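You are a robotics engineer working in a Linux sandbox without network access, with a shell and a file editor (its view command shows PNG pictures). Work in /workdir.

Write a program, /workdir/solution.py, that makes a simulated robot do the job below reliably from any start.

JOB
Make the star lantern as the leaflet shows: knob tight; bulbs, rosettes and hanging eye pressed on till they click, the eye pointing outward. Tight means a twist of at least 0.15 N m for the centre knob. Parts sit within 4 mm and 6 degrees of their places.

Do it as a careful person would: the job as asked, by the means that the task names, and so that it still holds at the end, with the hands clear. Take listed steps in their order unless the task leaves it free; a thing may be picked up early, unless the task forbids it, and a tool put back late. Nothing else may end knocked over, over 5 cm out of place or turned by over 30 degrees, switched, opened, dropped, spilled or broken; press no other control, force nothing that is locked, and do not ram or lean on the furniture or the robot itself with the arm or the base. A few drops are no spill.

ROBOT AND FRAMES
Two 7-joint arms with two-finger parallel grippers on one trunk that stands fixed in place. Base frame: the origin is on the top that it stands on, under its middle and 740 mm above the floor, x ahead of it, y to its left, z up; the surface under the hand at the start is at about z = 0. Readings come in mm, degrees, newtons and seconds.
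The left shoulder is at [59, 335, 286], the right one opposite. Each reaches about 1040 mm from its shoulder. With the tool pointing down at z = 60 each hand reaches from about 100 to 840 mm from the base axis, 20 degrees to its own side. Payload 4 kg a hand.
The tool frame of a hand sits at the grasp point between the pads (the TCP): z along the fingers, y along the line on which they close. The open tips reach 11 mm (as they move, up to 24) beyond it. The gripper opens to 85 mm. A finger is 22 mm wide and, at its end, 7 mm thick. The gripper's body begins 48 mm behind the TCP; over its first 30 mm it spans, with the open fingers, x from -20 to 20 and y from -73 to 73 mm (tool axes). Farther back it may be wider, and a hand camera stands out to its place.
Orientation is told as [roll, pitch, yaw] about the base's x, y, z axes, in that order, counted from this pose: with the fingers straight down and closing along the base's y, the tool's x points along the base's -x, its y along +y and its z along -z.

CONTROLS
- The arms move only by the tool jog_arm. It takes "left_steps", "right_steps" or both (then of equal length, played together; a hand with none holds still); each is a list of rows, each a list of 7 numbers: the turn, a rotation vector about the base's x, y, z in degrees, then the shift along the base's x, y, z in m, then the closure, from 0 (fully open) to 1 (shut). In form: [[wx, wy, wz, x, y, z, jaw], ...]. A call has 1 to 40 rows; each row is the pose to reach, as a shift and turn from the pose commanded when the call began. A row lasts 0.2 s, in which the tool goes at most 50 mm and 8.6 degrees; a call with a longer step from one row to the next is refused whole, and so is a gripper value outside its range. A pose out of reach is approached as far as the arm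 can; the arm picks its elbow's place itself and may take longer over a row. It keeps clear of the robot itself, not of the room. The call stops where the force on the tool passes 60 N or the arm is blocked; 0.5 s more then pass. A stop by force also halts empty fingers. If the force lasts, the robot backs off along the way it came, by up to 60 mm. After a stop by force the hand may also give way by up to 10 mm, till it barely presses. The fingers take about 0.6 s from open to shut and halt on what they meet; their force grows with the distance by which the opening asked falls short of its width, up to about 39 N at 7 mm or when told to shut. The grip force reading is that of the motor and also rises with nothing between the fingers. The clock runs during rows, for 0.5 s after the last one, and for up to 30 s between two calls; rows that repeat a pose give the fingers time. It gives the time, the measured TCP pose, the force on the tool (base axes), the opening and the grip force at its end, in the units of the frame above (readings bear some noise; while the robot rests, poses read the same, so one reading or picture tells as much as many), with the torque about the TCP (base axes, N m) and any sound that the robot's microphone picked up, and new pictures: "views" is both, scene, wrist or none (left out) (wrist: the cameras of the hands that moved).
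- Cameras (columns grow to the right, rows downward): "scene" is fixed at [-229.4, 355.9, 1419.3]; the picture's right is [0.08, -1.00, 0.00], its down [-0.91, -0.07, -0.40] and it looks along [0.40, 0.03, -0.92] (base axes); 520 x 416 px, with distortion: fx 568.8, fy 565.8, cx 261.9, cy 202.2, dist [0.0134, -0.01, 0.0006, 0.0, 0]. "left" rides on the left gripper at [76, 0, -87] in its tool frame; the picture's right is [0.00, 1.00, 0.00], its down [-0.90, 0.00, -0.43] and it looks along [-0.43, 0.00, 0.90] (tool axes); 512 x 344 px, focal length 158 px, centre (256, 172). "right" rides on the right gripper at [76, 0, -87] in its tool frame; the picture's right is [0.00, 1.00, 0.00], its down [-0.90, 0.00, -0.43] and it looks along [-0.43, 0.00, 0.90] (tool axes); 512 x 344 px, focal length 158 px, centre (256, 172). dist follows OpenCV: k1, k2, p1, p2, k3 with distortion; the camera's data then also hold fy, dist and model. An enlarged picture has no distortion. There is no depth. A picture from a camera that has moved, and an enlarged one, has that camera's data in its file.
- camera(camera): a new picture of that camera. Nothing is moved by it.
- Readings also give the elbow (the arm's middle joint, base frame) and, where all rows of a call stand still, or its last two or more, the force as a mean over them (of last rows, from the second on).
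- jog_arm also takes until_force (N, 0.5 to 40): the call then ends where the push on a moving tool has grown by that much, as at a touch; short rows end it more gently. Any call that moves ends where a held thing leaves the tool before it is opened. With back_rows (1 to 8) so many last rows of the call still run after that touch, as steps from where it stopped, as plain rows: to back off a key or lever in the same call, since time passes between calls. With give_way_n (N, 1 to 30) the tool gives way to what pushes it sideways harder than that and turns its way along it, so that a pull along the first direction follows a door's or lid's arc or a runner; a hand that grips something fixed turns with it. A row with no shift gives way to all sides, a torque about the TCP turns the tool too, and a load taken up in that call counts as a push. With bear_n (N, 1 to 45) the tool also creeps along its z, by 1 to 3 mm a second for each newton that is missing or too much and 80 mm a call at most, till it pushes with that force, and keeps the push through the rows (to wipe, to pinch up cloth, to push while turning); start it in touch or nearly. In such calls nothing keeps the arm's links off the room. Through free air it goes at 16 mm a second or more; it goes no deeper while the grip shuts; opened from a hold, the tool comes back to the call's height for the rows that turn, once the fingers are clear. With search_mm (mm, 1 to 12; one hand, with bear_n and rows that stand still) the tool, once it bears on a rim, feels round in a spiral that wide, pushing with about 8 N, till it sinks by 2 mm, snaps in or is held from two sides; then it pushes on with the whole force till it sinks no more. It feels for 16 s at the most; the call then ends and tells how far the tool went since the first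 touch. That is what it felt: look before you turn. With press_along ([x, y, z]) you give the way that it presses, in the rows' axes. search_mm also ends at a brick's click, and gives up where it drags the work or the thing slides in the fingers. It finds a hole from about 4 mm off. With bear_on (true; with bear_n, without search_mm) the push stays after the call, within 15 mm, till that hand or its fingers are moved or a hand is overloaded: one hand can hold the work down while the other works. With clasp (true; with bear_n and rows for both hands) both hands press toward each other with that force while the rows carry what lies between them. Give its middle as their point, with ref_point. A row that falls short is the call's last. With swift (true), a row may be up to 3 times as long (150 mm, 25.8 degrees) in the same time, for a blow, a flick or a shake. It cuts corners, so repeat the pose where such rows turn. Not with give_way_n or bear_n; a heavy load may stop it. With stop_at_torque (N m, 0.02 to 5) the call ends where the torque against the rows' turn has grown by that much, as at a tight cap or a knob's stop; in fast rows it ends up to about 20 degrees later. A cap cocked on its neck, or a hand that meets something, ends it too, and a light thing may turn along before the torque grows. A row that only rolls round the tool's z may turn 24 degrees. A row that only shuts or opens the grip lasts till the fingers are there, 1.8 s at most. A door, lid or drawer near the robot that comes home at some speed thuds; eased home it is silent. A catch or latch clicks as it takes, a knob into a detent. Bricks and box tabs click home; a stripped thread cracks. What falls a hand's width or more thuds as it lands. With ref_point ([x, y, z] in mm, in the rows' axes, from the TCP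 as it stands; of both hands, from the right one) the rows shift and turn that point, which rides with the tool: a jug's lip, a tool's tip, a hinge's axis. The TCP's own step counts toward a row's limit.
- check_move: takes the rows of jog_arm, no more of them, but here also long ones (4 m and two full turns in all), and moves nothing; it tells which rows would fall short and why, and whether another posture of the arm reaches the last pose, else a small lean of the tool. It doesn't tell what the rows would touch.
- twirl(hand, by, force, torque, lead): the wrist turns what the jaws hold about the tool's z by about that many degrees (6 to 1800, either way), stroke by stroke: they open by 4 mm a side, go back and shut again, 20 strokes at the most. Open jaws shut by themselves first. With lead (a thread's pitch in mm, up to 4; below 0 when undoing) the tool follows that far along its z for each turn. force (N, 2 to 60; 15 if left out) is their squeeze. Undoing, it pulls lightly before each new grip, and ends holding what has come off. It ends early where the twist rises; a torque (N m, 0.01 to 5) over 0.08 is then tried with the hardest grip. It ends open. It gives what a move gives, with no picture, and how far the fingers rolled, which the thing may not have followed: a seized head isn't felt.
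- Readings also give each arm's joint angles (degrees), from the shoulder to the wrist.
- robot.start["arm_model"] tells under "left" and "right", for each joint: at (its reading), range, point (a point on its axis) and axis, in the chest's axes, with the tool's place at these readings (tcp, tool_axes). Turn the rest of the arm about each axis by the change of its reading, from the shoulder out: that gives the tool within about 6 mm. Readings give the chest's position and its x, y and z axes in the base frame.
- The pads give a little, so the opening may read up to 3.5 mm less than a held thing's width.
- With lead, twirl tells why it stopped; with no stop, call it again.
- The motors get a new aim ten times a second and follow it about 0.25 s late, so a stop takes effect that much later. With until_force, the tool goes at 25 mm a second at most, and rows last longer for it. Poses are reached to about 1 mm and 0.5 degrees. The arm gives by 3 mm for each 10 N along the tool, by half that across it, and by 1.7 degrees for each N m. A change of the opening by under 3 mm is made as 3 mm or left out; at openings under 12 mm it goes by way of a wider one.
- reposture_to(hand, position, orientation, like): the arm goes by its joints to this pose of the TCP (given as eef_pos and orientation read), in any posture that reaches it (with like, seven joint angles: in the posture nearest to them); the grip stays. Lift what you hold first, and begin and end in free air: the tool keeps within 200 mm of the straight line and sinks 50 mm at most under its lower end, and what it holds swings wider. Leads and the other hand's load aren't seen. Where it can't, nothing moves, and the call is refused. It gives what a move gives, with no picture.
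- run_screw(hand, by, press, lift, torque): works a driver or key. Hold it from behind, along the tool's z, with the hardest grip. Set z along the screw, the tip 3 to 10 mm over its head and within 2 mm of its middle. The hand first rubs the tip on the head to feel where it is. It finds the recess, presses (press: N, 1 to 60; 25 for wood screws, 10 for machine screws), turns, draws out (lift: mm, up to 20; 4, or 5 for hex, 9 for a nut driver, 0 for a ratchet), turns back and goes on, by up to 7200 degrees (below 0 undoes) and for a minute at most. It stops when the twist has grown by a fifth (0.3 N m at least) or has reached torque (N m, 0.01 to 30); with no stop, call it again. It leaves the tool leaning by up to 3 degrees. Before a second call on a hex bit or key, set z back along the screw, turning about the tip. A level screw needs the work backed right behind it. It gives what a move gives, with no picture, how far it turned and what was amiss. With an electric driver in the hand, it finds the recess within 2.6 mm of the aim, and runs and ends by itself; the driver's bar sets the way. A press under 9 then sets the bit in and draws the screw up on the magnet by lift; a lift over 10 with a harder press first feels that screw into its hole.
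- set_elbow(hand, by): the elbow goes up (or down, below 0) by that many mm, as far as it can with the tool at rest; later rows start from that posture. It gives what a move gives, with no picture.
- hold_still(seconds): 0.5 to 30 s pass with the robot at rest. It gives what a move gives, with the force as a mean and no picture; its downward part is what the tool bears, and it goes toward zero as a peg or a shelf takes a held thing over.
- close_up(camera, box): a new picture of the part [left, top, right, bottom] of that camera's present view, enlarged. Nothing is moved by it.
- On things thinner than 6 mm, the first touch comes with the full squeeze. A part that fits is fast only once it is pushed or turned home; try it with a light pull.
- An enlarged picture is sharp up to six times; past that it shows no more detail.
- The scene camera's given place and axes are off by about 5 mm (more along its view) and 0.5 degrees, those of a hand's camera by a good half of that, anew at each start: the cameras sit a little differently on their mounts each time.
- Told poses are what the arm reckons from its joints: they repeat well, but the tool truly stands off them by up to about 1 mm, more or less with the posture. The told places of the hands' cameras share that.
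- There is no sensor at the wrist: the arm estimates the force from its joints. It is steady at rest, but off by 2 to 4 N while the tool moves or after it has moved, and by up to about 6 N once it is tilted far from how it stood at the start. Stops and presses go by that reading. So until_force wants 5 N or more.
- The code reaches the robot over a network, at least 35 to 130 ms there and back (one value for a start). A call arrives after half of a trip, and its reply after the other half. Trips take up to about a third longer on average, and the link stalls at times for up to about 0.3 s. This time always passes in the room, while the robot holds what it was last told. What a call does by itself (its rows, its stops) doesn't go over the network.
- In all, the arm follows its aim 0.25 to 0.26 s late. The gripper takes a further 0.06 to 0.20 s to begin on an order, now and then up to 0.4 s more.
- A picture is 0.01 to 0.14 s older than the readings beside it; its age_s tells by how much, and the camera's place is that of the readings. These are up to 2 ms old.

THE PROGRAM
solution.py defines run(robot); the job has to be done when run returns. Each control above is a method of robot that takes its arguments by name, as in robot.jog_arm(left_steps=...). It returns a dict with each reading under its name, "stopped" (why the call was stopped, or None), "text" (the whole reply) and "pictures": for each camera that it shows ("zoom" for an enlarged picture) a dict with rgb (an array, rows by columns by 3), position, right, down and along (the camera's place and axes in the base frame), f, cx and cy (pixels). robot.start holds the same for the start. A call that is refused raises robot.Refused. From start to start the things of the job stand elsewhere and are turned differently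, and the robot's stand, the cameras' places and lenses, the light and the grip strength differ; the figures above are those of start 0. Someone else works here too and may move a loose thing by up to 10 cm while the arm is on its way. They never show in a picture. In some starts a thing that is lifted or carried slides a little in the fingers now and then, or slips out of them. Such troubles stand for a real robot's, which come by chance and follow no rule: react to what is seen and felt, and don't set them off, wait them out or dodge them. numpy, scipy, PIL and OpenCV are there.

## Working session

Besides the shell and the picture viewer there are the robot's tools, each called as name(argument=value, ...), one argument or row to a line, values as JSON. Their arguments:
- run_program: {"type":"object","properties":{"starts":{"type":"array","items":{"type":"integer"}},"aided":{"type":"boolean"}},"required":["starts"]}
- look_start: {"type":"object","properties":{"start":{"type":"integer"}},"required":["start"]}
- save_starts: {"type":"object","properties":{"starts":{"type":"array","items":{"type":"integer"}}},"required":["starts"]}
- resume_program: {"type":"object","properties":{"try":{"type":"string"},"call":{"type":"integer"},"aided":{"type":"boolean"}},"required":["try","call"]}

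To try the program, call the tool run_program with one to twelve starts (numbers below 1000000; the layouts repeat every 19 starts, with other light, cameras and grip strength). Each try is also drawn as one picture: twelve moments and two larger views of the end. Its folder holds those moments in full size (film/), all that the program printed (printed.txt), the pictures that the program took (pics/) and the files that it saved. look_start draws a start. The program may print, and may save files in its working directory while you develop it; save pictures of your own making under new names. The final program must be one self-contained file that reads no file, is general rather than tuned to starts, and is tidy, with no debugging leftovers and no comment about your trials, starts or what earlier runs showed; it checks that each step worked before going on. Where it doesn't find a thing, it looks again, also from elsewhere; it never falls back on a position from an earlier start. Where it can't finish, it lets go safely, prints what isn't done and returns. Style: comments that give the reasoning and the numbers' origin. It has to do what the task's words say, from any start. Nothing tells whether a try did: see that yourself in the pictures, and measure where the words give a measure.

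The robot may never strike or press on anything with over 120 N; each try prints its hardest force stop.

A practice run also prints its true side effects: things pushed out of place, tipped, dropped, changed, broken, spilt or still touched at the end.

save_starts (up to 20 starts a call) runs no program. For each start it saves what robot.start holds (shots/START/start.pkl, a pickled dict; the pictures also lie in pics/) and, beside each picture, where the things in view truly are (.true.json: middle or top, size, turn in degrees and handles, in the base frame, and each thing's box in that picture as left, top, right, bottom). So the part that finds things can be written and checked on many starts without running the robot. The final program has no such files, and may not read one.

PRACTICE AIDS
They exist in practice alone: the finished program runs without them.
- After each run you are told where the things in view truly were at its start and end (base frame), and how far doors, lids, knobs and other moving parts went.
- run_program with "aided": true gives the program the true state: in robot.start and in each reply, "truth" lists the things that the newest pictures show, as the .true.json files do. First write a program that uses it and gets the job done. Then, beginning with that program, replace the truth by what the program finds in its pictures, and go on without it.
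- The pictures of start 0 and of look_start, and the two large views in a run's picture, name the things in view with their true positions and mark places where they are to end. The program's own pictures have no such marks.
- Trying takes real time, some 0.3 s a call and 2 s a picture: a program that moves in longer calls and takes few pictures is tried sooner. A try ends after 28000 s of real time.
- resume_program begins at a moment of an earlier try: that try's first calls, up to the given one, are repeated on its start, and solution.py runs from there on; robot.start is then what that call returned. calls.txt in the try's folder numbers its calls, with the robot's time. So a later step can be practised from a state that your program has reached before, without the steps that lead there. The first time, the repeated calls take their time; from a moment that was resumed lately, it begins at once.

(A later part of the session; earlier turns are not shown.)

View /workdir/runs/025_start131/film.png

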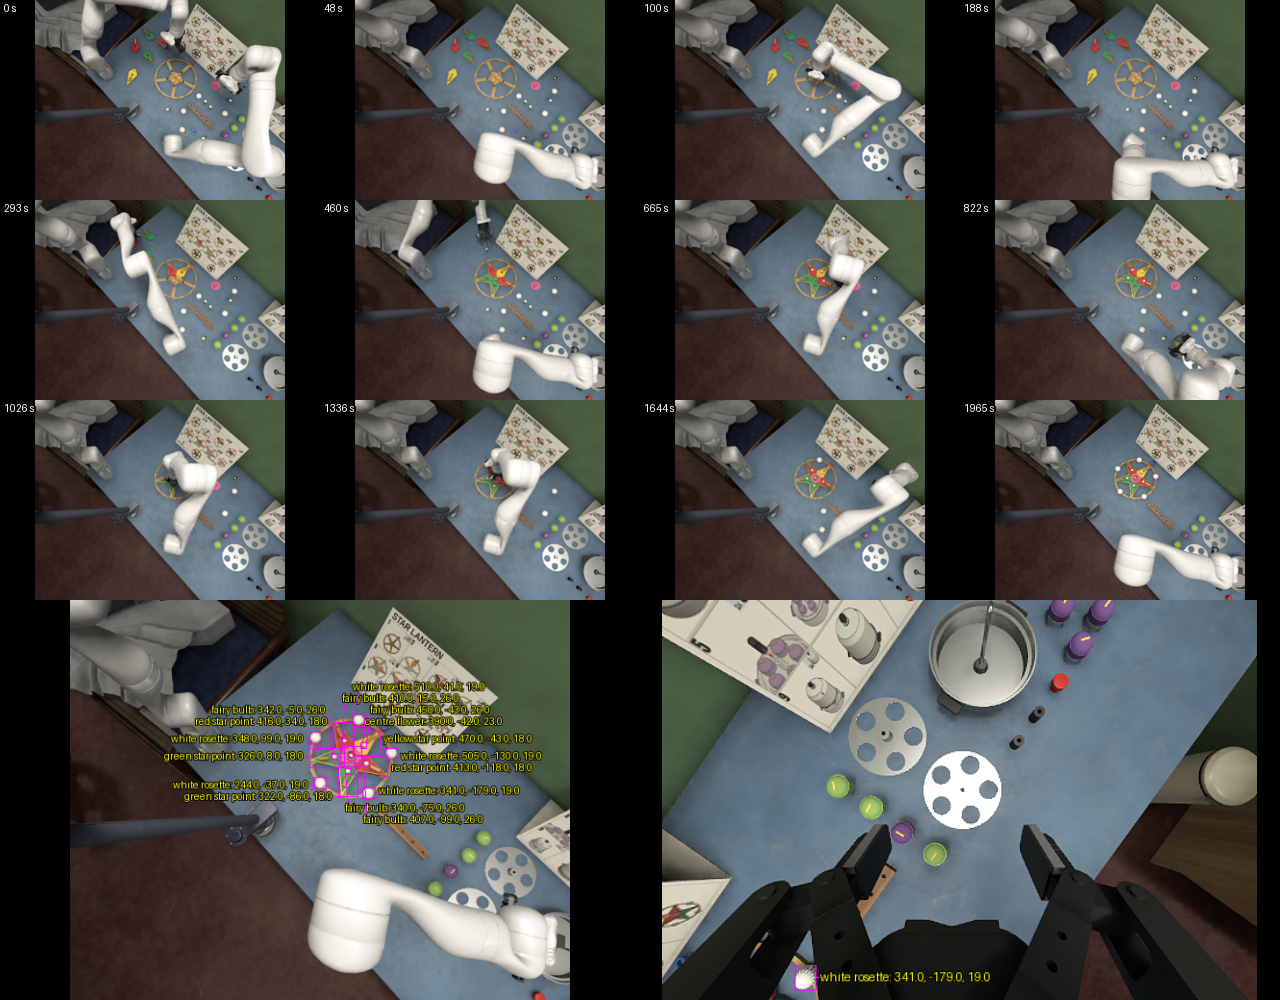

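```bash
cd /workdir && cat src/f_table.py src/g_parts.py
```

```text
# ---------------------------------------------------------------------------------------------
# The map of the table
# ---------------------------------------------------------------------------------------------

class Table:
    """How high things stand on the table, on a grid whose first index runs along x."""

    CELL = 2.0
    CORNER = np.array([-100.0, -1000.0])
    # Heights are rounded up to these: fine where the lantern's layers lie, coarse above.
    LEVELS = np.array([8, 17, 21, 24, 30, 50, 75, 100, 125, 150, 180, 210, 240, 270, 900.0])
    # No loose part is higher than PART, and other small things stay under LOW. The highest things
    # on the table are the leaflets, tent cards whose fronts rise by SLOPE.
    PART, LOW, TALL, WALL, SLOPE = 24, 50, 270, 900, 1.82

    def __init__(self):
        cells = np.moveaxis(np.indices((550, 1050)), 0, -1)
        self.points = np.dstack([self.CORNER + cells * self.CELL, np.zeros(cells.shape[:2])])
        self.bare = np.zeros(cells.shape[:2], bool)
        self.foreign = np.zeros_like(self.bare)
        self.tall = np.zeros(self.bare.shape)
        self.distances = self.support = None
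        self.stack([])

    def cell(self, points):
        cells = np.round((np.asarray(points)[..., :2] - self.CORNER) / self.CELL).astype(int)
        return tuple(np.moveaxis(np.clip(cells, 0, np.array(self.bare.shape) - 1), -1, 0))

    def disc(self, point, radius):
        return np.hypot(self.points[..., 0] - point[0], self.points[..., 1] - point[1]) < radius

    def is_open(self, point):
        """What seems to lie within a tall thing is a picture on a leaflet, or a part of the robot."""
        return self.tall[self.cell(point)] < 30

    def distance_to(self, cells):
        return cv2.distanceTransform((~cells).astype(np.uint8), cv2.DIST_L2, 5).clip(0, 1000) * self.CELL

    def flatten(self, view, steepest):
        """Each cell's pixel, and whether it is in sight within that angle from straight down."""
        in_camera = carry(view.inward, self.points)
        pixels = view.to_pixels(in_camera)
        blind = cv2.dilate(view.blind, np.ones((13, 13), np.uint8))
        return pixels, (self.disc(view.eye[:3, 3], view.eye[2, 3] * math.tan(math.radians(steepest)))
                        & (in_camera[..., 2] > 20) & (sample(blind, pixels) == 0)
                        & (pixels > 0).all(-1) & (pixels < np.array(view.size[::-1]) - 1).all(-1))

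    def draw(self, views, frame, parts, posts):
        """Makes the map from views of all sides: a cell is bare if any of them shows the table there."""
        bare = self.disc(frame[:3, 3], 180)
        for view in views:
            pixels, seen = self.flatten(view, 62)
            bare |= seen & (sample(view.masks["table"].astype(np.uint8), pixels) > 0)
        patches, _ = ndimage.label(ndimage.binary_opening(ndimage.binary_closing(bare)))
        self.bare = patches == patches[self.cell(frame[:3, 3])]
        rows, columns = (np.flatnonzero(self.bare.sum(axis) > 50) for axis in (1, 0))
        top = np.zeros_like(bare)
        top[rows[0] + 3:rows[-1] - 3, columns[0] + 3:columns[-1] - 3] = True
        self.foreign = ~self.bare
        for point, size in parts:
            self.foreign &= ~self.disc(point, size / 2 + 12)
        # What a disc of 45 mm fits into is no small thing, and may be tall and overhang by 20 mm.
        inside = self.distance_to(self.distance_to(~(top & self.foreign)) > 45)
        self.tall = np.where((inside < 65) | (self.distance_to(top) > 70), self.TALL, 0.0)
        self.slope_leaflet(inside < 45, frame)
        self.tall[rows[-1]:] = self.WALL
        for point in posts:
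            self.tall[self.disc(point, 54)] = self.WALL

    def slope_leaflet(self, large, frame):
        """The large thing behind the frame is the leaflet; the hands need the room over its foot."""
        x, y = self.points[:, 0, 0], self.points[0, :, 1]
        fronts = x[(large & (x[:, None] > frame[0, 3])).argmax(0)]
        level = np.abs(fronts - np.median(fronts[np.abs(y - frame[1, 3]) < 100])) < 20
        level &= (np.abs(y - frame[1, 3]) < 300) & (fronts > frame[0, 3])
        if level.sum() * self.CELL > 250:
            behind = x[:, None] - np.polyval(np.polyfit(y[level], fronts[level], 1), y)
            leaflet = ndimage.binary_dilation(level, iterations=35) & (behind > -30)
            self.tall[leaflet] = np.minimum(self.tall, self.SLOPE * np.maximum(behind + 3, 0))[leaflet]

    def renew(self, view, frame, ignored):
        """A view from close above replaces what was known; the bodies in `ignored` count as table."""
        pixels, seen = self.flatten(view, 40)
        margin = 2 * round(4 * view.f / view.eye[2, 3]) + 1
        skipped = cv2.dilate(view.silhouette(ignored), np.ones((margin, margin), np.uint8))
        self.bare[seen] = sample((~view.masks["solid"]).astype(np.uint8) | skipped, pixels)[seen] > 0
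        self.bare |= self.disc(frame[:3, 3], 150)
        # The wooden things, frame and rack, are no higher than the parts.
        self.foreign &= self.distance_to(seen & (sample(view.masks["wood"].astype(np.uint8), pixels) > 0)) > 10

    def stack(self, bodies):
        """Works out the room round all that is on the map and round these bodies, and their heights."""
        tops = np.zeros(self.bare.shape, np.uint8)
        for corners in low_first(bodies):
            fill_hull(tops, ((corners[:, :2] - self.CORNER) / self.CELL)[:, ::-1], round(corners[:, 2].max()))
        # What lies close beside a body mustn't seem to lie on it.
        self.support = cv2.erode(tops, np.ones((3, 3), np.uint8))
        heights = np.max([self.tall, ~self.bare * np.where(self.foreign, self.LOW, self.PART), tops], 0)
        self.distances = np.array([self.distance_to(heights > below) for below in (0, *self.LEVELS[:-1])])

    def intrusion(self, poses, balls):
        """0 if all balls have the gap they wish for, 1 if one touches something, more if it is inside."""
        centres = balls[:, :3] @ np.swapaxes(poses[..., :3, :3], -1, -2) + poses[..., None, :3, 3]
        beside = np.moveaxis(self.distances[(slice(None), *self.cell(centres))], 0, -1)
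        gaps = np.hypot(beside, np.maximum(centres[..., 2:] - self.LEVELS, 0)).min(-1)
        # The finger tips alone may come right down to the table top.
        gaps = np.minimum(gaps, centres[..., 2] + np.where(balls[:, 4] > 4, 0, balls[:, 4])) - balls[:, 3]
        return np.maximum(1 - gaps / balls[:, 4], 0).max(-1)

    def free_spots(self, radius):
        """Places 40 mm apart with bare table within that radius or, failing that, those with the most.

        They are well out from the robot's posts and well short of the leaflets.
        """
        spots, room = self.points[::20, ::20], self.distances[0, ::20, ::20]
        room = room * (spots[..., 0] > 180) * (spots[..., 0] < 600)
        return spots[room >= min(radius, np.sort(room, None)[-6])]


# ---------------------------------------------------------------------------------------------
# The parts, and finding them in a picture
# ---------------------------------------------------------------------------------------------

@dataclass
class Pinch:
    point: tuple  # what the pads close on, from a level pose under the middle of the lying part
    yaw: float    # 0 to close across the part, 90 along it
    width: float  # of the part there
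    depth: float  # how far the pads may reach below the point
    behind: bool = False  # the part is wider further along, so the tool mustn't lean over it
    all_round: bool = False  # the fingers can come from below as well, when the part has fallen over


@dataclass(eq=False)
class Kind:
    name: str
    shape: list        # in its colours
    lying: np.ndarray  # its pose on the table, from a level pose under its middle
    size: float        # across, on the table
    turns: int         # in how many ways it is the same, turned about its own z
    pinches: list      # it is set in with the first; the others get it out of a tight place
    mouth: float       # how high over its seat it first meets socket, post or peg
    rest: float        # how high over its seat it rests before it is pressed or screwed home
    lean: float = 36   # how far the tool may lean while it is set in
    clicks: bool = False  # it is a push fit
    gilt: bool = False    # its border and its handle have the frame's colour
    rights: float = 65    # from up to this tilt it falls back on its base
    rests: tuple = ()     # the tilts at which a round part can lie; the last but one is on its shoulder

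    @property
    def upright(self):
        return self.lying[2, 2] > 0.5

    @property
    def solid(self):
        """The shape as seen against the bare table; only a bulb's two ends need their colours."""
        return dyed("solid", bodies_of(self.shape)) if self.upright else self.shape

    @property
    def looks(self):
        return [self.shape[0], ("wood", self.shape[1][1])] if self.gilt else self.shape

    @cached_property
    def corners(self):
        return np.vstack(bodies_of(self.shape))

    @cached_property
    def skin(self):
        return skin_of(self.looks)

    def before(self, background):
        """The shape as seen before these bodies: a gilt border shows only where the table is behind it."""
        return dyed(None, background) + self.solid if self.gilt else self.shape

    def middle(self, pose):
        return carry(pose, (self.corners.min(0) + self.corners.max(0)) / 2)

    def tilt(self, pose):
        """How far the pose is from the way in which the part normally lies."""
        return abs(math.degrees(math.acos(np.clip(pose[2, 2], -1, 1)) - math.acos(self.lying[2, 2])))

    def lies_flat(self, pose):
        tops = [[corners[:, 2].max() for corners in bodies_of(moved(at, self.shape))] for at in (pose, self.lying)]
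        return self.tilt(pose) < 20 and np.abs(np.diff(tops, axis=0)).max() < 5

    def laid_flat(self, pose):
        flat = turn(z=heading(pose @ inverse(self.lying))) @ self.lying
        return shift(*(self.middle(pose) - self.middle(flat))[:2]) @ flat

    def variants(self, pose):
        return np.array([pose @ turn(z=360 * k / self.turns) for k in range(self.turns)])

    def jaws(self, pinch):
        """The pinch as a pose in the part's frame, with the closing line along y."""
        return inverse(self.lying) @ shift(*pinch.point) @ turn(z=pinch.yaw)

    def grips(self, pinch, fallen=False):
        """Tool poses in the part's frame. A leaning pad dips a corner, which is put at the pinch's depth."""
        pads = []
        for lean in (0, 20, -20, 35, -35) if self.upright else (0, 20, -20, 35, -35, 55):
            sine, cosine = abs(math.sin(math.radians(lean))), math.cos(math.radians(lean))
            from_side = min(11.0, 0.7 * pinch.depth / max(sine, 1e-6))
            pads.append((lean, math.copysign(11 - from_side, lean), (pinch.depth - from_side * sine) / cosine))
        if fallen and pinch.all_round:
            pads += [(lean, 0, 4.5) for lean in range(45, 316, 15)]
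        grips = [tool_at(pinch.point, pinch.yaw + yaw, lean) @ shift(aside, 0, from_tip - tip_reach(pinch.width))
                 for lean, aside, from_tip in pads for yaw in (0, 180)]
        return inverse(self.lying) @ np.array([grip for grip in grips if not pinch.behind or grip[0, 2] > -0.1])


def star_point(colour):
    """It is taken across its handle, along it, or by the plate's side corners."""
    pinches = [Pinch((6, 0, 16), 0, 12, 5.5), Pinch((16.6, 0, 16), 90, 38.2, 5.5),
               Pinch((-32.7, 0, 5), 0, 69.4, 3.8, all_round=True)]
    return Kind(colour + " point", dyed(colour, POINT), shift(x=-21), 136, 1, pinches, 12.9, 0, gilt=True)


YELLOW_POINT, RED_POINT, GREEN_POINT = (star_point(colour) for colour in ("yellow", "red", "green"))
# A bulb lies on its side and has to stand: the tool leans one way to take it, the other to set it in.
BULB = Kind("bulb", dyed("green", STEM) + dyed("white", GLASS), shift(-5, 0, 8.5) @ turn(y=90), 37, 24,
            [Pinch((8.5, 0, 8.5), 0, 16.9, 7), Pinch((-18, 0, 7.5), 0, 7.7, 6, behind=True),
             Pinch((0, 0, 8), 90, 36.2, 6.5)], 13.0, 1.2, lean=56, clicks=True)
CENTRE_FLOWER = Kind("flower", dyed("pink", FLOWER), shift(), 75, 10,
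                     [Pinch((0, 0, 9.5), 0, 37, 4.2), Pinch((0, 0, 3), 0, 73, 1.8, all_round=True)], 23.0, 0)
# The knob is set on with an upright tool, which can turn it straight away.
CENTRE_KNOB = Kind("knob", dyed("gold", KNOB), shift(), 27, 24,
                   [Pinch((0, 0, 7), 0, 26.9, 4.5, all_round=True)], 10.0, 7.2, lean=1,
                   rights=40, rests=(0, 90, 112, 180))
WHITE_ROSETTE = Kind("rosette", dyed("white", ROSETTE), shift(), 39, 24,
                     [Pinch((0, 0, 8), 0, 38, 5.7, all_round=True)], 9.1, 1.1, clicks=True,
                     rights=50, rests=(0, 87, 132, 180))
HANGING_EYE = Kind("eye", dyed("blue", EYE), shift(x=-12), 43, 1,
                   [Pinch((-15, 0, 8), 0, 18.1, 5.8, all_round=True),
                    Pinch((0, 0, 4.5), 90, 42.4, 3.3, all_round=True)], 9.1, 1.1, clicks=True)

# The leaflet's steps: each part with its seat on the frame. The flower shows a notch to the yellow point.
STEPS = [(kind, turn(z=angle) @ shift(60.8, 0, 7.9)) for kind, angle in
         [(YELLOW_POINT, 0), (RED_POINT, 72), (RED_POINT, -72), (GREEN_POINT, 144), (GREEN_POINT, -144)]]
STEPS += [(BULB, turn(z=angle) @ shift(60.8, 0, 20.8)) for angle in (0, 72, -72, 144, -144)]
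STEPS += [(CENTRE_FLOWER, turn(z=18) @ shift(z=16.7)), (CENTRE_KNOB, shift(z=30))]
STEPS += [(WHITE_ROSETTE, turn(z=angle) @ shift(148, 0, 7.9)) for angle in (36, -36, 108, -108, 180)]
STEPS += [(HANGING_EYE, shift(167.2, 0, 7.7))]
KINDS = list(dict.fromkeys(kind for kind, _ in STEPS))


def locate(view, kind, point, radius):
    """The part's pose near that point of the table, whichever way it is turned, and the match's score."""
    headings = np.arange(0, 360 / kind.turns if kind.upright else 360, 15)
    return match(view, kind.solid, [flat_pose(*point[:2], yaw) @ kind.lying for yaw in headings], radius)


class FallenPart:
    """A part that may lie any way up and on anything, seen from several sides round a point."""

    def __init__(self, views, kind, point, lantern, table):
        self.views, self.kind, self.point, self.table = views, kind, point, table
        self.centred = shift(*-kind.middle(np.eye(4)))
        width = max(np.ptp(kind.corners[:, 1]), 27)
        self.evidence = [{colour: view.evidence(lantern, colour, width, point) for colour in dict(kind.looks)}
                         for view in views]
        self.screens = [np.zeros(view.size, np.uint8) for view in views]
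        for (view, screen), corners in itertools.product(zip(views, self.screens), low_first(bodies_of(lantern))):
            view.paint(screen, corners, int(corners[:, 2].max()))

    def rest(self, turns, middles):
        """For many poses: the points of the part's skin, its gap to what is below, and if that is bare table."""
        points = carry(self.centred, self.kind.skin[0]) @ np.swapaxes(turns, 1, 2) + middles[:, None]
        below = self.table.support[self.table.cell(points)]
        return points, (points[..., 2] - below).min(1), ~below.any(1)

    def judge(self, turns, middles):
        """For many poses: the sum of the evidence that the part covers, the area covered, and a doubt.

        Evidence and area are 1 for an average silhouette. The doubt is 1 for a part that floats or
        is sunk in something, and 1 more for a round part that would roll over.
        """
        _, normals, colours = self.kind.skin
        points, gaps, on_table = self.rest(turns, middles)
        total = area = 0
        for view, evidence, screen in zip(self.views, self.evidence, self.screens):
            pixels, found = view.project(points), np.zeros(points.shape[:2])
            for colour, image in evidence.items():
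                found[:, colours == colour] = sample(image, pixels[:, colours == colour])
            # Something higher on the lantern may hide it.
            found = np.where(sample(screen, pixels) > points[..., 2] + 3, np.maximum(found, 0), found)
            facing = np.maximum(np.einsum("nj,njk->nk", unit(view.eye[:3, 3] - middles), turns) @ normals.T, 0)
            facing *= 4 / len(self.views)
            total, area = total + (found * facing).mean(1), area + facing.mean(1)
        doubt = np.clip((np.abs(gaps) - 1) / 6, 0, 1)
        if self.kind.rests:
            tilts = np.degrees(np.arccos(np.clip(turns[:, 2, 2], -1, 1)))
            doubt += on_table * np.clip((np.abs(tilts[:, None] - self.kind.rests).min(1) - 2) / 12, 0, 1)
        return total, area, doubt

    def search(self, count=6000, brood=40):
        """The pose that covers the most evidence: the best of many random ones, improved in ever smaller steps."""
        def scores(turns, middles):
            total, _, doubt = self.judge(turns, middles)
            return total - 0.2 * doubt

        chance = np.random.default_rng(0)
        turns = Rotation.from_quat(chance.normal(size=(count, 4))).as_matrix()
        # Half of them lie nearly flat.
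        wobbles = Rotation.from_rotvec(chance.normal(0, 10, (count, 3)), degrees=True).as_matrix()
        turns[::2] = (wobbles @ spin(2, chance.uniform(0, 2 * np.pi, count)) @ self.kind.lying[:3, :3])[::2]
        middles = self.point + chance.normal(0, 5 + self.kind.size / 10, (count, 3))
        middles[:, 2] -= self.rest(turns, middles)[1]
        best = np.argsort(-scores(turns, middles))
        for stage, size in enumerate(np.geomspace(1, 0.1, 16)):
            parents = np.repeat(best[:max(6, int(80 * 0.82 ** stage))], brood)
            steps = chance.normal(0, size, (len(parents), 6)) * chance.uniform(0.2, 1, (len(parents), 1))
            steps[::brood] = 0
            twists = Rotation.from_rotvec(steps[:, 3:] * 400 / self.kind.size ** 0.7, degrees=True).as_matrix()
            turns, middles = twists @ turns[parents], middles[parents] + 5 * steps[:, :3]
            found = scores(turns, middles).reshape(-1, brood)
            best = (found.argmax(1) + brood * np.arange(len(found)))[np.argsort(-found.max(1))]
        pose = shift(*middles[best[0]])
        pose[:3, :3] = turns[best[0]]
        return pose @ self.centred

    def refine(self, guess, spread, reaches):
        """The pose near the guess that fits the edges best, and its merit, which is 1.7 at the most."""
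        pivot = shift(*self.kind.middle(guess))
        after = inverse(pivot) @ guess
        # Each posture puts its camera off by a millimetre or so, hence two more numbers for each view.
        x, share = fit_outlines(
            self.views, self.kind.solid,
            lambda x: [shift(*x[6 + 2 * k:8 + 2 * k]) @ view.inward @ pivot @ nudge(x) @ after
                       for k, view in enumerate(self.views)],
            [spread] * 3 + [3.7 * spread] * 3 + [1, 1] * len(self.views), reaches)
        pose = pivot @ nudge(x) @ after
        total, area, doubt = np.ravel(self.judge(pose[None, :3, :3], self.kind.middle(pose)[None]))
        # Outlines hardly tell a flat part's top from its bottom, but it mostly lands upright.
        merit = share + 0.7 * total / area - 0.1 * doubt - self.kind.tilt(pose) / 3500 * (not self.kind.rests)
        return pose, merit if total > 0.2 * area else 0.0

    def measure(self, seat):
        """Its pose and the merit. The search finds the place; how it is turned there shows best at its edges."""
        kind, found = self.kind, self.search()
        pivot = shift(*kind.middle(found))

        def cover(guess):
            return sum(match(view, kind.solid, [guess], 4)[1] for view in self.views)

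        guesses = [found @ inverse(self.centred) @ turn(y=180) @ self.centred]
        for tilt in (0, 30, 60, 90, 115, 135, 180):
            yaws = range(0, 360, 20) if tilt % 180 or kind.turns == 1 else [0]
            rolls = range(0, 360, 90) if tilt % 180 and kind.turns == 1 else [0]
            guesses += sorted((pivot @ turn(z=yaw) @ turn(y=tilt) @ turn(z=roll) @ self.centred
                               for yaw in yaws for roll in rolls), key=cover)[-2:]
        fits = [self.refine(guess, 4, (7, 5, 3, 2, 1.2)) for guess in guesses] + [self.refine(found, 0.3, (2, 1.2))]
        if length(kind.middle(seat) - kind.middle(found)) < 25:
            # A part that has dropped on to its seat rightly seems to be sunk in it.
            pose, merit = self.refine(seat, 0.3, (2, 1.2))
            fits.append((pose, merit + 0.1))
        return max(fits, key=lambda fit: fit[1])


def sightings(view, kind):
    """The middles and scores of the picture's patches that have the part's size, shape and colour."""
    lying = moved(kind.lying, kind.shape)
    places = []
    # Gloss breaks up a patch of colour, and a solid patch merges with a neighbour's: try both sorts.
    for colour in dict.fromkeys(colour for colour, _ in [*dyed("solid", [None]), *lying]):
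        bodies = [corners for own, corners in lying if colour in (own, "solid")]
        patches = ndimage.binary_closing(view.masks[colour] & (view.blind == 0)).astype(np.uint8)
        _, labels, stats, middles = cv2.connectedComponentsWithStats(patches)
        for label in np.flatnonzero(stats[1:, cv2.CC_STAT_AREA] >= 8) + 1:
            point = view.at_height(middles[label], 8)
            if length(point[:2] - view.eye[:2, 3]) > 1.5 * view.eye[2, 3]:
                continue
            due = view.silhouette(corners + [*point[:2], 0] for corners in bodies).sum()
            if (0.2 * due < stats[label, cv2.CC_STAT_AREA] < 1.6 * due
                    and any(view.masks[own][labels == label].any() for own in dict(lying))
                    and all(length(point - other) > kind.size / 4 for other in places)):
                places.append(point)
    found = []
    for point in places:
        pose, score = locate(view, kind, point, kind.size / 2.5)
        inside = view.silhouette(bodies_of(moved(pose, kind.shape))) > 0
        # Holes, gilt and gloss leave about half of a part's face in its colour.
        if score > 0.25 and view.masks[kind.shape[-1][0]][inside].sum() > 0.3 * inside.sum():
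            found.append((kind.middle(pose), score))
    return found
```

```bash
cd /workdir && cat src/h_plan.py src/i_work.py
```

```text
# ---------------------------------------------------------------------------------------------
# Choosing hand, grip and way
# ---------------------------------------------------------------------------------------------

# The fingers come down this much wider than a part, and let go of it by as much.
SPREAD = 9.0
# Setting a part down and taking it anew costs as much as a pose halfway to the arm's limits.
RELAY_COST = 1.4


@dataclass
class Plan:
    cost: float
    hand: Hand
    start: np.ndarray  # the part on the table; of a round part, the turn that suits the hand
    pinch: Pinch
    grip: np.ndarray   # the tool in the part's frame
    goal: np.ndarray   # the part on its seat, or on the spot from which it is taken anew
    direct: bool


def lean_of(poses):
    return np.degrees(np.arccos(np.clip(-poses[..., 2, 2], -1, 1)))


def effort(table, hand, poses, balls):
    """The cost of tool poses: 0 if easy and clear, 4 at the limit of the arm or of the room."""
    cost = sum(bad + 3 * bad ** 2 for bad in (hand.strain(poses), table.intrusion(poses, balls)))
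    for pose in hand.shunned:
        near = np.linalg.norm(poses[..., :3, 3] - pose[:3, 3], axis=-1) < 80
        cost = cost + 20 * (near & ((poses[..., :3, :3] * pose[:3, :3]).sum((-1, -2)) > 2.9))
    return cost


def grip_costs(table, hand, poses, grips, width):
    """The cost of each grip (last index) with the part at each of the poses."""
    tools = poses[..., None, :, :] @ grips
    return effort(table, hand, tools, hand_balls(width + SPREAD)) + (lean_of(tools) / 100) ** 2


def spots_for(table, kind, near):
    """Poses in which the part could be laid on the table; the index runs over spots, then headings."""
    spots = table.free_spots(kind.size / 2 + 30)
    spots = spots[np.argsort(np.linalg.norm(spots[:, :2] - near[:2], axis=1))][:120:2]
    turned = np.array([turn(z=yaw) @ kind.lying for yaw in range(0, 360, 30)])
    return np.array([shift(*spot) @ turned for spot in spots])


def resting_places(table, hand, kind, pinch, grips, near):
    """Poses in which the part could be let go of on a free spot, and the cost of each with each grip.

    The hand can turn a part over by some 100 degrees. That leaves a flat one so little tipped that
    it falls on its base; a round one would roll back, so it is rested on its shoulder in between.
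    """
    spots, jaws = spots_for(table, kind, near), kind.jaws(pinch)
    spots = spots[::len(spots) // 15 + 1]
    tilts = {tilt: tilt / 50 + 0.15 * max(tilt - kind.rights, 0) for tilt in (0, 20, 40, 50, 60, 70, 80)}
    tilts.update({rest + 3: 3.3 for rest in kind.rests[2:3]})
    tilts = {180: 8.0, **tilts, **{-tilt: cost for tilt, cost in tilts.items()}}
    poses, costs = [], []
    for tilt in tilts if pinch.all_round else [0]:
        tipped = jaws @ turn(y=tilt) @ inverse(jaws)
        poses.append(shift(z=-carry(kind.lying @ tipped, kind.corners)[:, 2].min()) @ spots @ tipped)
        costs.append(grip_costs(table, hand, shift(z=3) @ poses[-1], grips, pinch.width)
                     + tilts[tilt] + np.linspace(0, 0.5, len(spots))[:, None, None])
    return np.reshape(poses, (-1, 4, 4)), np.reshape(costs, (-1, len(grips)))


def rescue_plan(table, hands, kind, pose):
    """The cheapest way to take a part that has fallen over, or on to something, and lay it on a free spot."""
    starts, plans = kind.variants(pose), []
    for hand, (number, pinch) in itertools.product(hands, enumerate(kind.pinches)):
        grips = kind.grips(pinch, fallen=True)
        # With the closing line aslant, one finger would come down on the part rather than beside it.
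        aslant = (starts @ kind.jaws(pinch))[:, 2, 1, None]
        taking = grip_costs(table, hand, starts, grips, pinch.width) + 8 * aslant ** 2 + 0.6 * number
        # Getting it out comes first; on a free spot there is room to turn it over.
        taking += 6 * table.intrusion(starts[:, None] @ grips, hand_balls(pinch.width + SPREAD)) ** 2
        fair = np.flatnonzero(taking.min(0) < taking.min() + 4)
        goals, laying = resting_places(table, hand, kind, pinch, grips[fair], pose[:3, 3])
        total = laying + taking.min(0)[fair]
        goal, grip = np.unravel_index(total.argmin(), total.shape)
        plans.append(Plan(total.min(), hand, starts[taking[:, fair[grip]].argmin()], pinch, grips[fair[grip]],
                          goals[goal], False))
    return min(plans, key=lambda plan: plan.cost)


def rim_in_sight(hand, tools, frame):
    """The share of the frame's rim that is in the camera's picture, and beside the gripper there."""
    cameras = tools @ hand.camera
    rim = carry(frame, lathe([(148, 8)]))
    x, y, z = np.moveaxis((rim - cameras[..., None, :3, 3]) @ cameras[..., :3, :3], -1, 0)
    return ((np.abs(x) < 1.6 * z) & (y > -z) & (y < 0.45 * np.abs(x))).mean(-1)


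def choose_plan(table, hands, kind, pose, frame, seat):
    """The cheapest way to bring the part from its pose to its seat, if need be by way of a free spot."""
    def costs(hand, poses, pinch=kind.pinches[0]):
        return grip_costs(table, hand, poses, kind.grips(pinch), pinch.width)

    def cheapest(hand, pinch, goals, ending, direct):
        # Other things being equal, the hand that is out keeps working.
        taking = costs(hand, starts, pinch) + 0.15 * hand.parked
        total = taking.min(0) + ending
        best = np.unravel_index(total.argmin(), total.shape)
        return Plan(total[best], hand, starts[taking[:, best[-1]].argmin()], pinch, kind.grips(pinch)[best[-1]],
                    goals[best[:-1]], direct)

    starts, seats = kind.variants(pose) if kind.upright else pose[None], kind.variants(frame @ seat)
    tools = seats[:, None] @ kind.grips(kind.pinches[0])
    lean = lean_of(tools)
    # From over the seat the camera has to see a fifth of the rim, to measure the frame.
    setting = {hand: costs(hand, seats) + (lean / 110) ** 2 + 99 * (lean > kind.lean)
               + 6 * np.maximum(1 - rim_in_sight(hand, shift(z=30) @ tools, frame) / 0.2, 0) for hand in hands}
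    plans = [cheapest(hand, kind.pinches[0], seats, setting[hand], True) for hand in hands]
    if min(plan.cost for plan in plans) > RELAY_COST:
        spots = spots_for(table, kind, (pose[:3, 3] + seats[0, :3, 3]) / 2)
        onward = np.min([(costs(hand, spots) + setting[hand].min(0)).min(-1) for hand in hands], 0)
        if len(starts) > 1:
            # A round part can be taken anew in any turn.
            onward[:] = onward.min(1, keepdims=True)
        onward += RELAY_COST + np.linspace(0, 0.3, len(spots))[:, None]
        plans += [cheapest(hand, pinch, spots, costs(hand, spots, pinch) + onward[..., None] + 0.6 * number, False)
                  for hand in hands for number, pinch in enumerate(kind.pinches)]
    return min(plans, key=lambda plan: plan.cost)


def freeing_slide(table, frame, kind, pose, slid):
    """The slide of the frame that best makes room for the fingers round a part beside it; or None.

    `slid` is the sum of the earlier slides: the frame stays within 32 mm of its place.
    """
    corners = carry(pose, kind.corners)
    foot = corners[corners[:, 2] < corners[:, 2].min() + 3].mean(0)
    if foot[2] > 7 or length(foot[:2] - frame[:2, 3]) > 180 + kind.size / 2:
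        return None
    slides = np.vstack([np.zeros(3), lathe([(7, 0), (14, 0), (21, 0), (28, 0)], sides=18)])
    # On the map, a slide of the frame is the opposite slide of the part.
    shifts = np.array([shift(*-slide) for slide in slides])
    costs = np.full(len(slides), 9.0)
    for number, pinch in enumerate(kind.pinches):
        tools = (kind.variants(pose)[::2, None] @ kind.grips(pinch, fallen=True)).reshape(-1, 4, 4)
        tools = tools[(lean_of(tools) < 25) & (np.abs(tools[:, 2, 1]) < 0.3)]
        tight = table.intrusion(shifts[:, None] @ tools, hand_balls(pinch.width + SPREAD + 6))
        costs = np.minimum(costs, tight.min(1, initial=9) + 0.3 * number)
    room = table.distances[0][table.cell(foot - slides)]
    rims = carry(frame, lathe([(158, 0)], sides=72)) + slides[:, None]
    costs += (5 * (~table.bare[table.cell(rims)]).mean(1) + np.linalg.norm(slides, axis=1) / 100 - room.clip(0, 25) / 25
              + 9 * ((room < min(room[0], 12)) | (np.linalg.norm(slid + slides, axis=1) > 32)))
    return slides[costs.argmin()] if costs.min() < costs[0] - 0.25 else None


def viewpoints(hand, point, distance, lean):
    """Tool poses, one every 30 degrees round, with the point in the middle of the camera's picture."""
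    tools = [tool_at((0, 0, 0), yaw, lean) for yaw in range(0, 360, 30)]
    return np.array([shift(*point - carry(tool @ hand.camera, [0, 0, distance])) @ tool for tool in tools])


def way_over(table, hand, goal, joints, balls):
    """Poses from above the hand to above the goal, as low as is safely clear of everything.

    The tool turns as it would if the joints went straight to theirs, so that the wrist isn't wound
    against its stops. It goes on the arc that they would make, straight, or bowed the other way.
    """
    count = int(np.abs(joints - hand.joints).max() / 2) + 2
    arc = np.array([hand.pose_at(posture) for posture in np.linspace(hand.joints, joints, count)])
    arc[[0, -1]] = hand.aim, goal
    line = np.linspace(hand.aim[:3, 3], goal[:3, 3], count)
    floor = Table.LOW + 10 + (balls[:, 3] - arc[:, 2, :3] @ balls[:, :3].T).max()
    choices = []
    for bow, sloping, rise in itertools.product((1, 0, -1), (False, True), (0, 40, 80, 130, 180, 240)):
        way = arc.copy()
        way[:, :3, 3] = line + bow * (arc[:, :3, 3] - line)
        way[:, 2, 3] = np.maximum(line[:, 2] if sloping else line[:, 2].max(), floor + rise)
        cost = 2 * hand.strain(way).max() ** 2 + 8 * table.intrusion(way, balls).max() ** 2
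        choices.append((cost + rise / 150 + 0.3 * sloping + 0.1 * (1 - bow), way))
    return min(choices, key=lambda choice: choice[0])[1]


# ---------------------------------------------------------------------------------------------
# Moving about and keeping track of things
# ---------------------------------------------------------------------------------------------

# Camera stations as bearing, distance and twist from a shoulder. Between them they see round the
# fingers and the robot's posts. The first is out of the other arm's way, and the idle hand waits there.
STATIONS = [(55, 390, 0), (20, 390, 75), (20, 390, -100), (-30, 400, 0)]
CLOSER_STATIONS = [(25, 560, 0), (-10, 520, 60), (-10, 480, -90), (-45, 520, 0), (-45, 360, -90), (30, 330, 90)]
SURVEY_HEIGHT = Table.TALL + 20


@dataclass
class Load:
    hand: Hand
    kind: Kind
    pinch: Pinch
    width: float      # the opening as it read when the fingers had closed
    held: np.ndarray  # the part in the tool's frame

    @property
    def slipped(self):
        return abs(self.hand.width - self.width) > 3

    @property
    def pose(self):
        return self.hand.pose @ self.held

    @property
    def bodies(self):
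        return bodies_of(moved(self.pose, self.kind.shape))


class Workplace:
    """The two hands and what is known of the table, the frame and the loose parts."""

    def __init__(self, robot):
        self.robot = robot
        self.hands = [Hand(robot, "left"), Hand(robot, "right")]
        self.table = Table()
        self.frame = None
        self.mounted = []
        self.loose = {kind: [] for kind in KINDS}
        # The kinds of which a part has been dropped or knocked, and so may lie any way up.
        self.upset = set()
        self.load = None

    def lantern(self):
        """The frame with all that is on it so far."""
        return FRAME + [piece for kind, seat in self.mounted for piece in moved(seat, kind.looks)]

    def lantern_outline(self):
        """The lantern as seen against the table; only the tab keeps its colour."""
        return FRAME[:1] + dyed("solid", bodies_of(self.lantern()[1:]))

    def lantern_bodies(self, seen_from):
        return bodies_of(moved(inverse(seen_from) @ self.frame, self.lantern()))

    def restack(self):
        self.table.stack(bodies_of(moved(levelled(self.frame), self.lantern())))

    def mislay(self, kind, point):
        """Notes that the part in work has been dropped or knocked about there."""
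        self.upset.add(kind)
        self.loose[kind][:1] = [np.array([*point[:2], 10])]

    def check_load(self):
        if self.load and self.load.slipped:
            raise Setback("it slipped in the fingers")

    def check_move(self, reply):
        self.check_load()
        if reply["stopped"]:
            raise Setback("the arm was stopped on its way")

    def swing_along(self, hand, way, joints):
        """Goes by the joints where rows can't; False if that is refused.

        The legs are short and a little higher than the way, because the tool strays between their ends.
        """
        _, _, swung, gone = np.linalg.norm(np.diff(way, axis=0)[:, :3], axis=1).sum(0)
        legs = math.ceil(max(np.abs(joints - hand.joints).max() / 90, gone / 130, math.degrees(swung) / 35, 1))
        for leg, posture in enumerate(np.linspace(hand.joints, joints, legs + 1)[1:], 1):
            try:
                self.check_move(hand.swing_to(shift(z=40) @ way[(len(way) - 1) * leg // legs], posture))
            except self.robot.Refused:
                return False
        return True

    def reach(self, hand, goal, opening=None):
        """Goes up, across and down to the goal; False if the arm can't."""
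        balls, step = hand_balls(hand.width), 40
        if self.load and self.load.hand is hand:
            corners = carry(self.load.held, self.load.kind.corners)
            balls, step = np.vstack([balls, [(*corner, 0, 10) for corner in corners[::len(corners) // 30 + 1]]]), 25
        postures, strains = hand.postures(goal)
        for joints in postures[strains.argsort()[:3]]:
            way = way_over(self.table, hand, goal, joints, balls)
            intrusions = self.table.intrusion(way, balls)
            if intrusions.max() > max(1, intrusions[0] + 0.1):
                continue
            hand.parked = False
            if way[0, 2, 3] > hand.aim[2, 3] + 2:
                self.check_move(hand.move(way[0], step=30))
            # An arm that can't go on down from the goal, or roll there, has been wound against its stops.
            spare = [shift(z=-30) @ goal @ turn(z=roll) for roll in (0, 50, -50)]
            if hand.can_follow([*way[::len(way) // 30 + 1], way[-1], goal, *spare]):
                self.check_move(hand.follow(way, step))
            elif not self.swing_along(hand, way, joints):
                continue
            if opening:
                hand.set_opening(opening)
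            self.check_move(hand.move(goal, step=25, rest=1))
            if length(hand.pose[:3, 3] - goal[:3, 3]) < 4:
                return True
        return False

    def bring(self, hand, goal, opening):
        """Where the arm can't get to the goal as it stands, it may from the easy pose in front of it."""
        hand.shunned.append(goal)
        if not (self.reach(hand, goal, opening)
                or self.reach(hand, hand.station(0, 350, 0, 160)) and self.reach(hand, goal, opening)):
            raise Setback("the arm couldn't reach")
        hand.shunned.pop()

    def park(self, hand):
        if not hand.parked:
            self.bring(hand, hand.station(*STATIONS[0], SURVEY_HEIGHT), FULL_OPENING)
            hand.parked = True

    def travel(self, hand, goal, opening=None):
        """Brings the hand to the goal, and the other out of its way."""
        for other in self.hands:
            if other is not hand:
                self.park(other)
        self.bring(hand, goal, opening)

    def go_over(self, point, distance, hands, earlier=(), angle=30):
        """Brings a camera over the point, if possible at that angle to the earlier views. Gives its hand."""
        choices = []
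        for hand, lean in itertools.product(hands, (CAMERA_LEAN, 5, 45, -10, 60, -25)):
            poses = viewpoints(hand, point, distance, lean)
            cost = effort(self.table, hand, poses, hand_balls(FULL_OPENING))
            # The hand that can reach down there is likely to be the one that takes the part.
            cost += abs(lean - CAMERA_LEAN) / 50 + 0.5 * hand.parked
            cost += 0.7 * min(hand.strain(viewpoints(hand, point, 130, 0)).min(), 1)
            for view in earlier:
                between = np.degrees(np.arccos(np.clip((poses @ hand.camera)[:, :3, 2] @ view.eye[:3, 2], -1, 1)))
                cost += 4 * np.maximum(1 - between / angle, 0)
            choices.append((cost.min(), hand, poses[cost.argmin()]))
        _, hand, pose = min(choices, key=lambda choice: choice[0])
        self.travel(hand, pose, None if self.load else FULL_OPENING)
        return hand

    def look_from(self, stations, height):
        """Views from those of the stations that have room for the hand."""
        views = []
        for hand in sorted(self.hands, key=lambda hand: hand.parked):
            for station in stations:
                goal = hand.station(*station, height)
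                if effort(self.table, hand, goal, hand_balls(FULL_OPENING)) < 2:
                    self.travel(hand, goal, FULL_OPENING)
                    views.append(hand.look())
        return views

    def single_out(self, kind, view):
        """Makes such parts stand out in the view even where they lie on or beside the lantern."""
        view.overlook(moved(self.frame, self.lantern()), dict(kind.shape))
        return view

    def first_survey(self):
        """Maps the table from above all that may stand on it."""
        for hand in self.hands:
            hand.move(at_height(hand.aim, SURVEY_HEIGHT))
        views = self.look_from(STATIONS, SURVEY_HEIGHT)
        self.frame, score = max((match(view, dyed("wood", WHEEL), [flat_pose(*view.eye[:2, 3], yaw)
                                                                   for yaw in range(0, 72, 9)], 500)
                                 for view in views), key=lambda found: found[1])
        if score < 0.35:
            raise Setback("the frame isn't in sight")
        parts = [(point, kind.size) for kind in KINDS for point in self.note_sightings(kind, views)]
        self.table.draw(views, self.frame, parts, [np.zeros(3), *(hand.shoulder for hand in self.hands)])
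        self.restack()

    def note_sightings(self, kind, views):
        """Lists the likeliest places of such parts, three more than there are. Gives those without the three."""
        places = []
        for point, _ in sorted((seen for view in views for seen in sightings(view, kind)), key=lambda seen: -seen[1]):
            if self.table.is_open(point) and all(length(point - other) > kind.size / 2 for other in places):
                places.append(point)
        missing = sum(own is kind for own, _ in STEPS[len(self.mounted):])
        self.loose[kind] = places[:missing + 3]
        return places[:missing]

    def fit_frame(self, view):
        """Measures the frame; False if it isn't where it was.

        Its height and tilt are fitted too: that takes up the arm's own errors in this posture.
        The rim fits however the frame is turned, so a poor fit is tried again from other headings.
        """
        def fit(guess):
            guess = levelled(guess)
            return fit_pose(view, self.lantern_outline(), guess, guess, (8, 8, 1.5, 0.4, 0.4, 4), (10, 5, 2.5, 1.2, 1))

        best, best_share = fit(self.frame)
        for yaw in (3, -3, 6, -6, 9, -9) if best_share < 0.97 else ():
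            pose, share = fit(self.frame @ turn(z=yaw))
            if share > best_share + 0.02:
                best, best_share = pose, share
        if abs(heading(inverse(self.frame) @ best)) > 0.7:
            best, best_share = fit(best)
        if best_share > 0.6:
            self.frame = best
        return best_share > 0.6

    def look_past_load(self, hand):
        return hand.look(hidden=self.load.bodies if self.load else ())

    def find_frame(self, hands, headings=range(-36, 37, 6)):
        """Seeks the frame from above, within reach of someone's push from where it last was. Gives the view."""
        views, last = [], self.frame
        for _ in range(3):
            views.append(self.look_past_load(self.go_over(last[:3, 3], 330, hands, views)))
            guesses = [levelled(last) @ turn(z=yaw) for yaw in headings]
            self.frame, _ = match(views[-1], self.lantern_outline(), guesses, 140)
            if self.fit_frame(views[-1]):
                self.table.renew(views[-1], self.frame, self.lantern_bodies(np.eye(4)))
                self.restack()
                return views[-1]
        self.frame = last
        raise Setback("the frame isn't in sight")

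    def calibrate(self, hand):
        """Finds how the camera sits on the hand: seen from several sides, the frame must stay in one place."""
        line = self.frame[:3, 3] - hand.shoulder * [1, 1, 0]
        point = self.frame[:3, 3] + unit(line) * (np.clip(length(line), 380, 480) - length(line))
        views = []
        for lean in (45, 0):
            poses = viewpoints(hand, point, 240, lean)
            costs = effort(self.table, hand, poses, hand_balls(FULL_OPENING))
            poses = poses[costs <= max(0.35, np.sort(costs)[4])]
            poses = poses[np.argsort(hand.postures(poses)[0][:, 0, 6] * (1 if lean else -1))]
            for goal in poses[[0, len(poses) // 2, -1]]:
                with contextlib.suppress(Setback):
                    self.travel(hand, goal)
                    views.append(hand.look())
        if len(views) < 4:
            raise Setback("the arm couldn't reach")
        frame = levelled(self.frame)
        # The mounts are told to be off by about 3 mm and 0.3 degrees.
        x, share = fit_outlines(
            views, self.lantern_outline(),
            lambda x: [inverse(view.told @ nudge(x[3:])) @ frame @ flat_pose(*x[:3]) for view in views],
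            (8, 8, 4, 3, 3, 3, 0.4, 0.4, 0.4), (10, 6, 4, 2, 1, 1))
        if share < 0.7:
            raise Setback("the frame has moved")
        hand.mount, self.frame = nudge(x[3:]), frame @ flat_pose(*x[:3])

    def measure_lying(self, view, kind, guess):
        """The exact pose of a part that lies close to the guess, or None."""
        pivot = shift(*kind.middle(guess))
        pose, share = fit_pose(view, kind.solid, guess, pivot, (6, 6, 0.01, 0.01, 0.01, 10), (7, 4, 2, 1.5))
        return pose if share > 0.5 else None

    def lies_free(self, kind, pose):
        """Whether the part lies on the table as it was delivered, clear of the lantern."""
        return kind.lies_flat(pose) and not self.table.support[self.table.cell(carry(pose, kind.skin[0]))].any()

    def measure_fallen(self, view, kind, point):
        """The pose of a part that may lie any way up and on anything, from this view and two more; or None."""
        views = [view]
        for _ in range(2):
            hand = self.go_over(point, 220, self.hands, views, 50)
            views.append(self.single_out(kind, hand.look(point, kind.size + 80)))
        self.restack()
        part = FallenPart(views, kind, point, moved(self.frame, self.lantern()), self.table)
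        pose, merit = part.measure(self.frame @ STEPS[len(self.mounted)][1])
        # On the lantern much of it blends in; on the open table a poor fit is some other thing.
        if merit < (0.6 if apart(pose, self.frame) < 190 else 0.9):
            return None
        return kind.laid_flat(pose) if self.lies_free(kind, pose) else pose

    def identify(self, view, kind, place):
        """The pose of the part that this close view shows at that place, or None."""
        guess, score = locate(view, kind, place, 20)
        if kind in self.upset:
            return self.measure_fallen(view, kind, kind.middle(guess)) if score > 0.25 else None
        return self.measure_lying(view, kind, guess) if score > 0.55 else None

    def inspect(self, kind, point):
        """The pose of the part at or, if it has been moved or has rolled, near that point; or None."""
        views, around_it = [], 300 if kind in self.upset else 150
        for _ in range(2):
            hand = self.go_over(point, 260, self.hands, views)
            views.append(hand.look())
            if length(point[:2] - self.frame[:2, 3]) < 220:
                self.fit_frame(views[-1])
            self.single_out(kind, views[-1])
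            others = [place for place, _ in sorted(sightings(views[-1], kind), key=lambda seen: -seen[1])
                      if 15 < length(place - point) < around_it and self.table.is_open(place)
                      and all(length(place - known) > 25 for known in self.loose[kind])]
            for place, view in [(place, hand.look(place, kind.size + 70)) for place in [point, *others[:2]]]:
                pose = self.identify(self.single_out(kind, view), kind, place)
                if pose is not None:
                    ignored = bodies_of(moved(pose, kind.shape)) + self.lantern_bodies(np.eye(4))
                    self.table.renew(views[-1], self.frame, ignored)
                    self.restack()
                    return pose
        return None

    def find(self, kind):
        """The pose of a loose part of that kind: at the places noted, else after a new look all round."""
        for stations, height in (None, None), (STATIONS, SURVEY_HEIGHT), (CLOSER_STATIONS, 170):
            if stations:
                views = [self.find_frame(self.hands), *self.look_from(stations, height)]
                self.note_sightings(kind, [self.single_out(kind, view) for view in views])
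            while self.loose[kind]:
                place = self.loose[kind].pop(0)
                pose = self.inspect(kind, place) if self.table.is_open(place) else None
                if pose is not None:
                    middle = kind.middle(pose)
                    self.loose[kind] = [middle] + [place for place in self.loose[kind] if length(place - middle) > 15]
                    return pose
        self.upset.add(kind)
        raise Setback("it isn't in sight")
```

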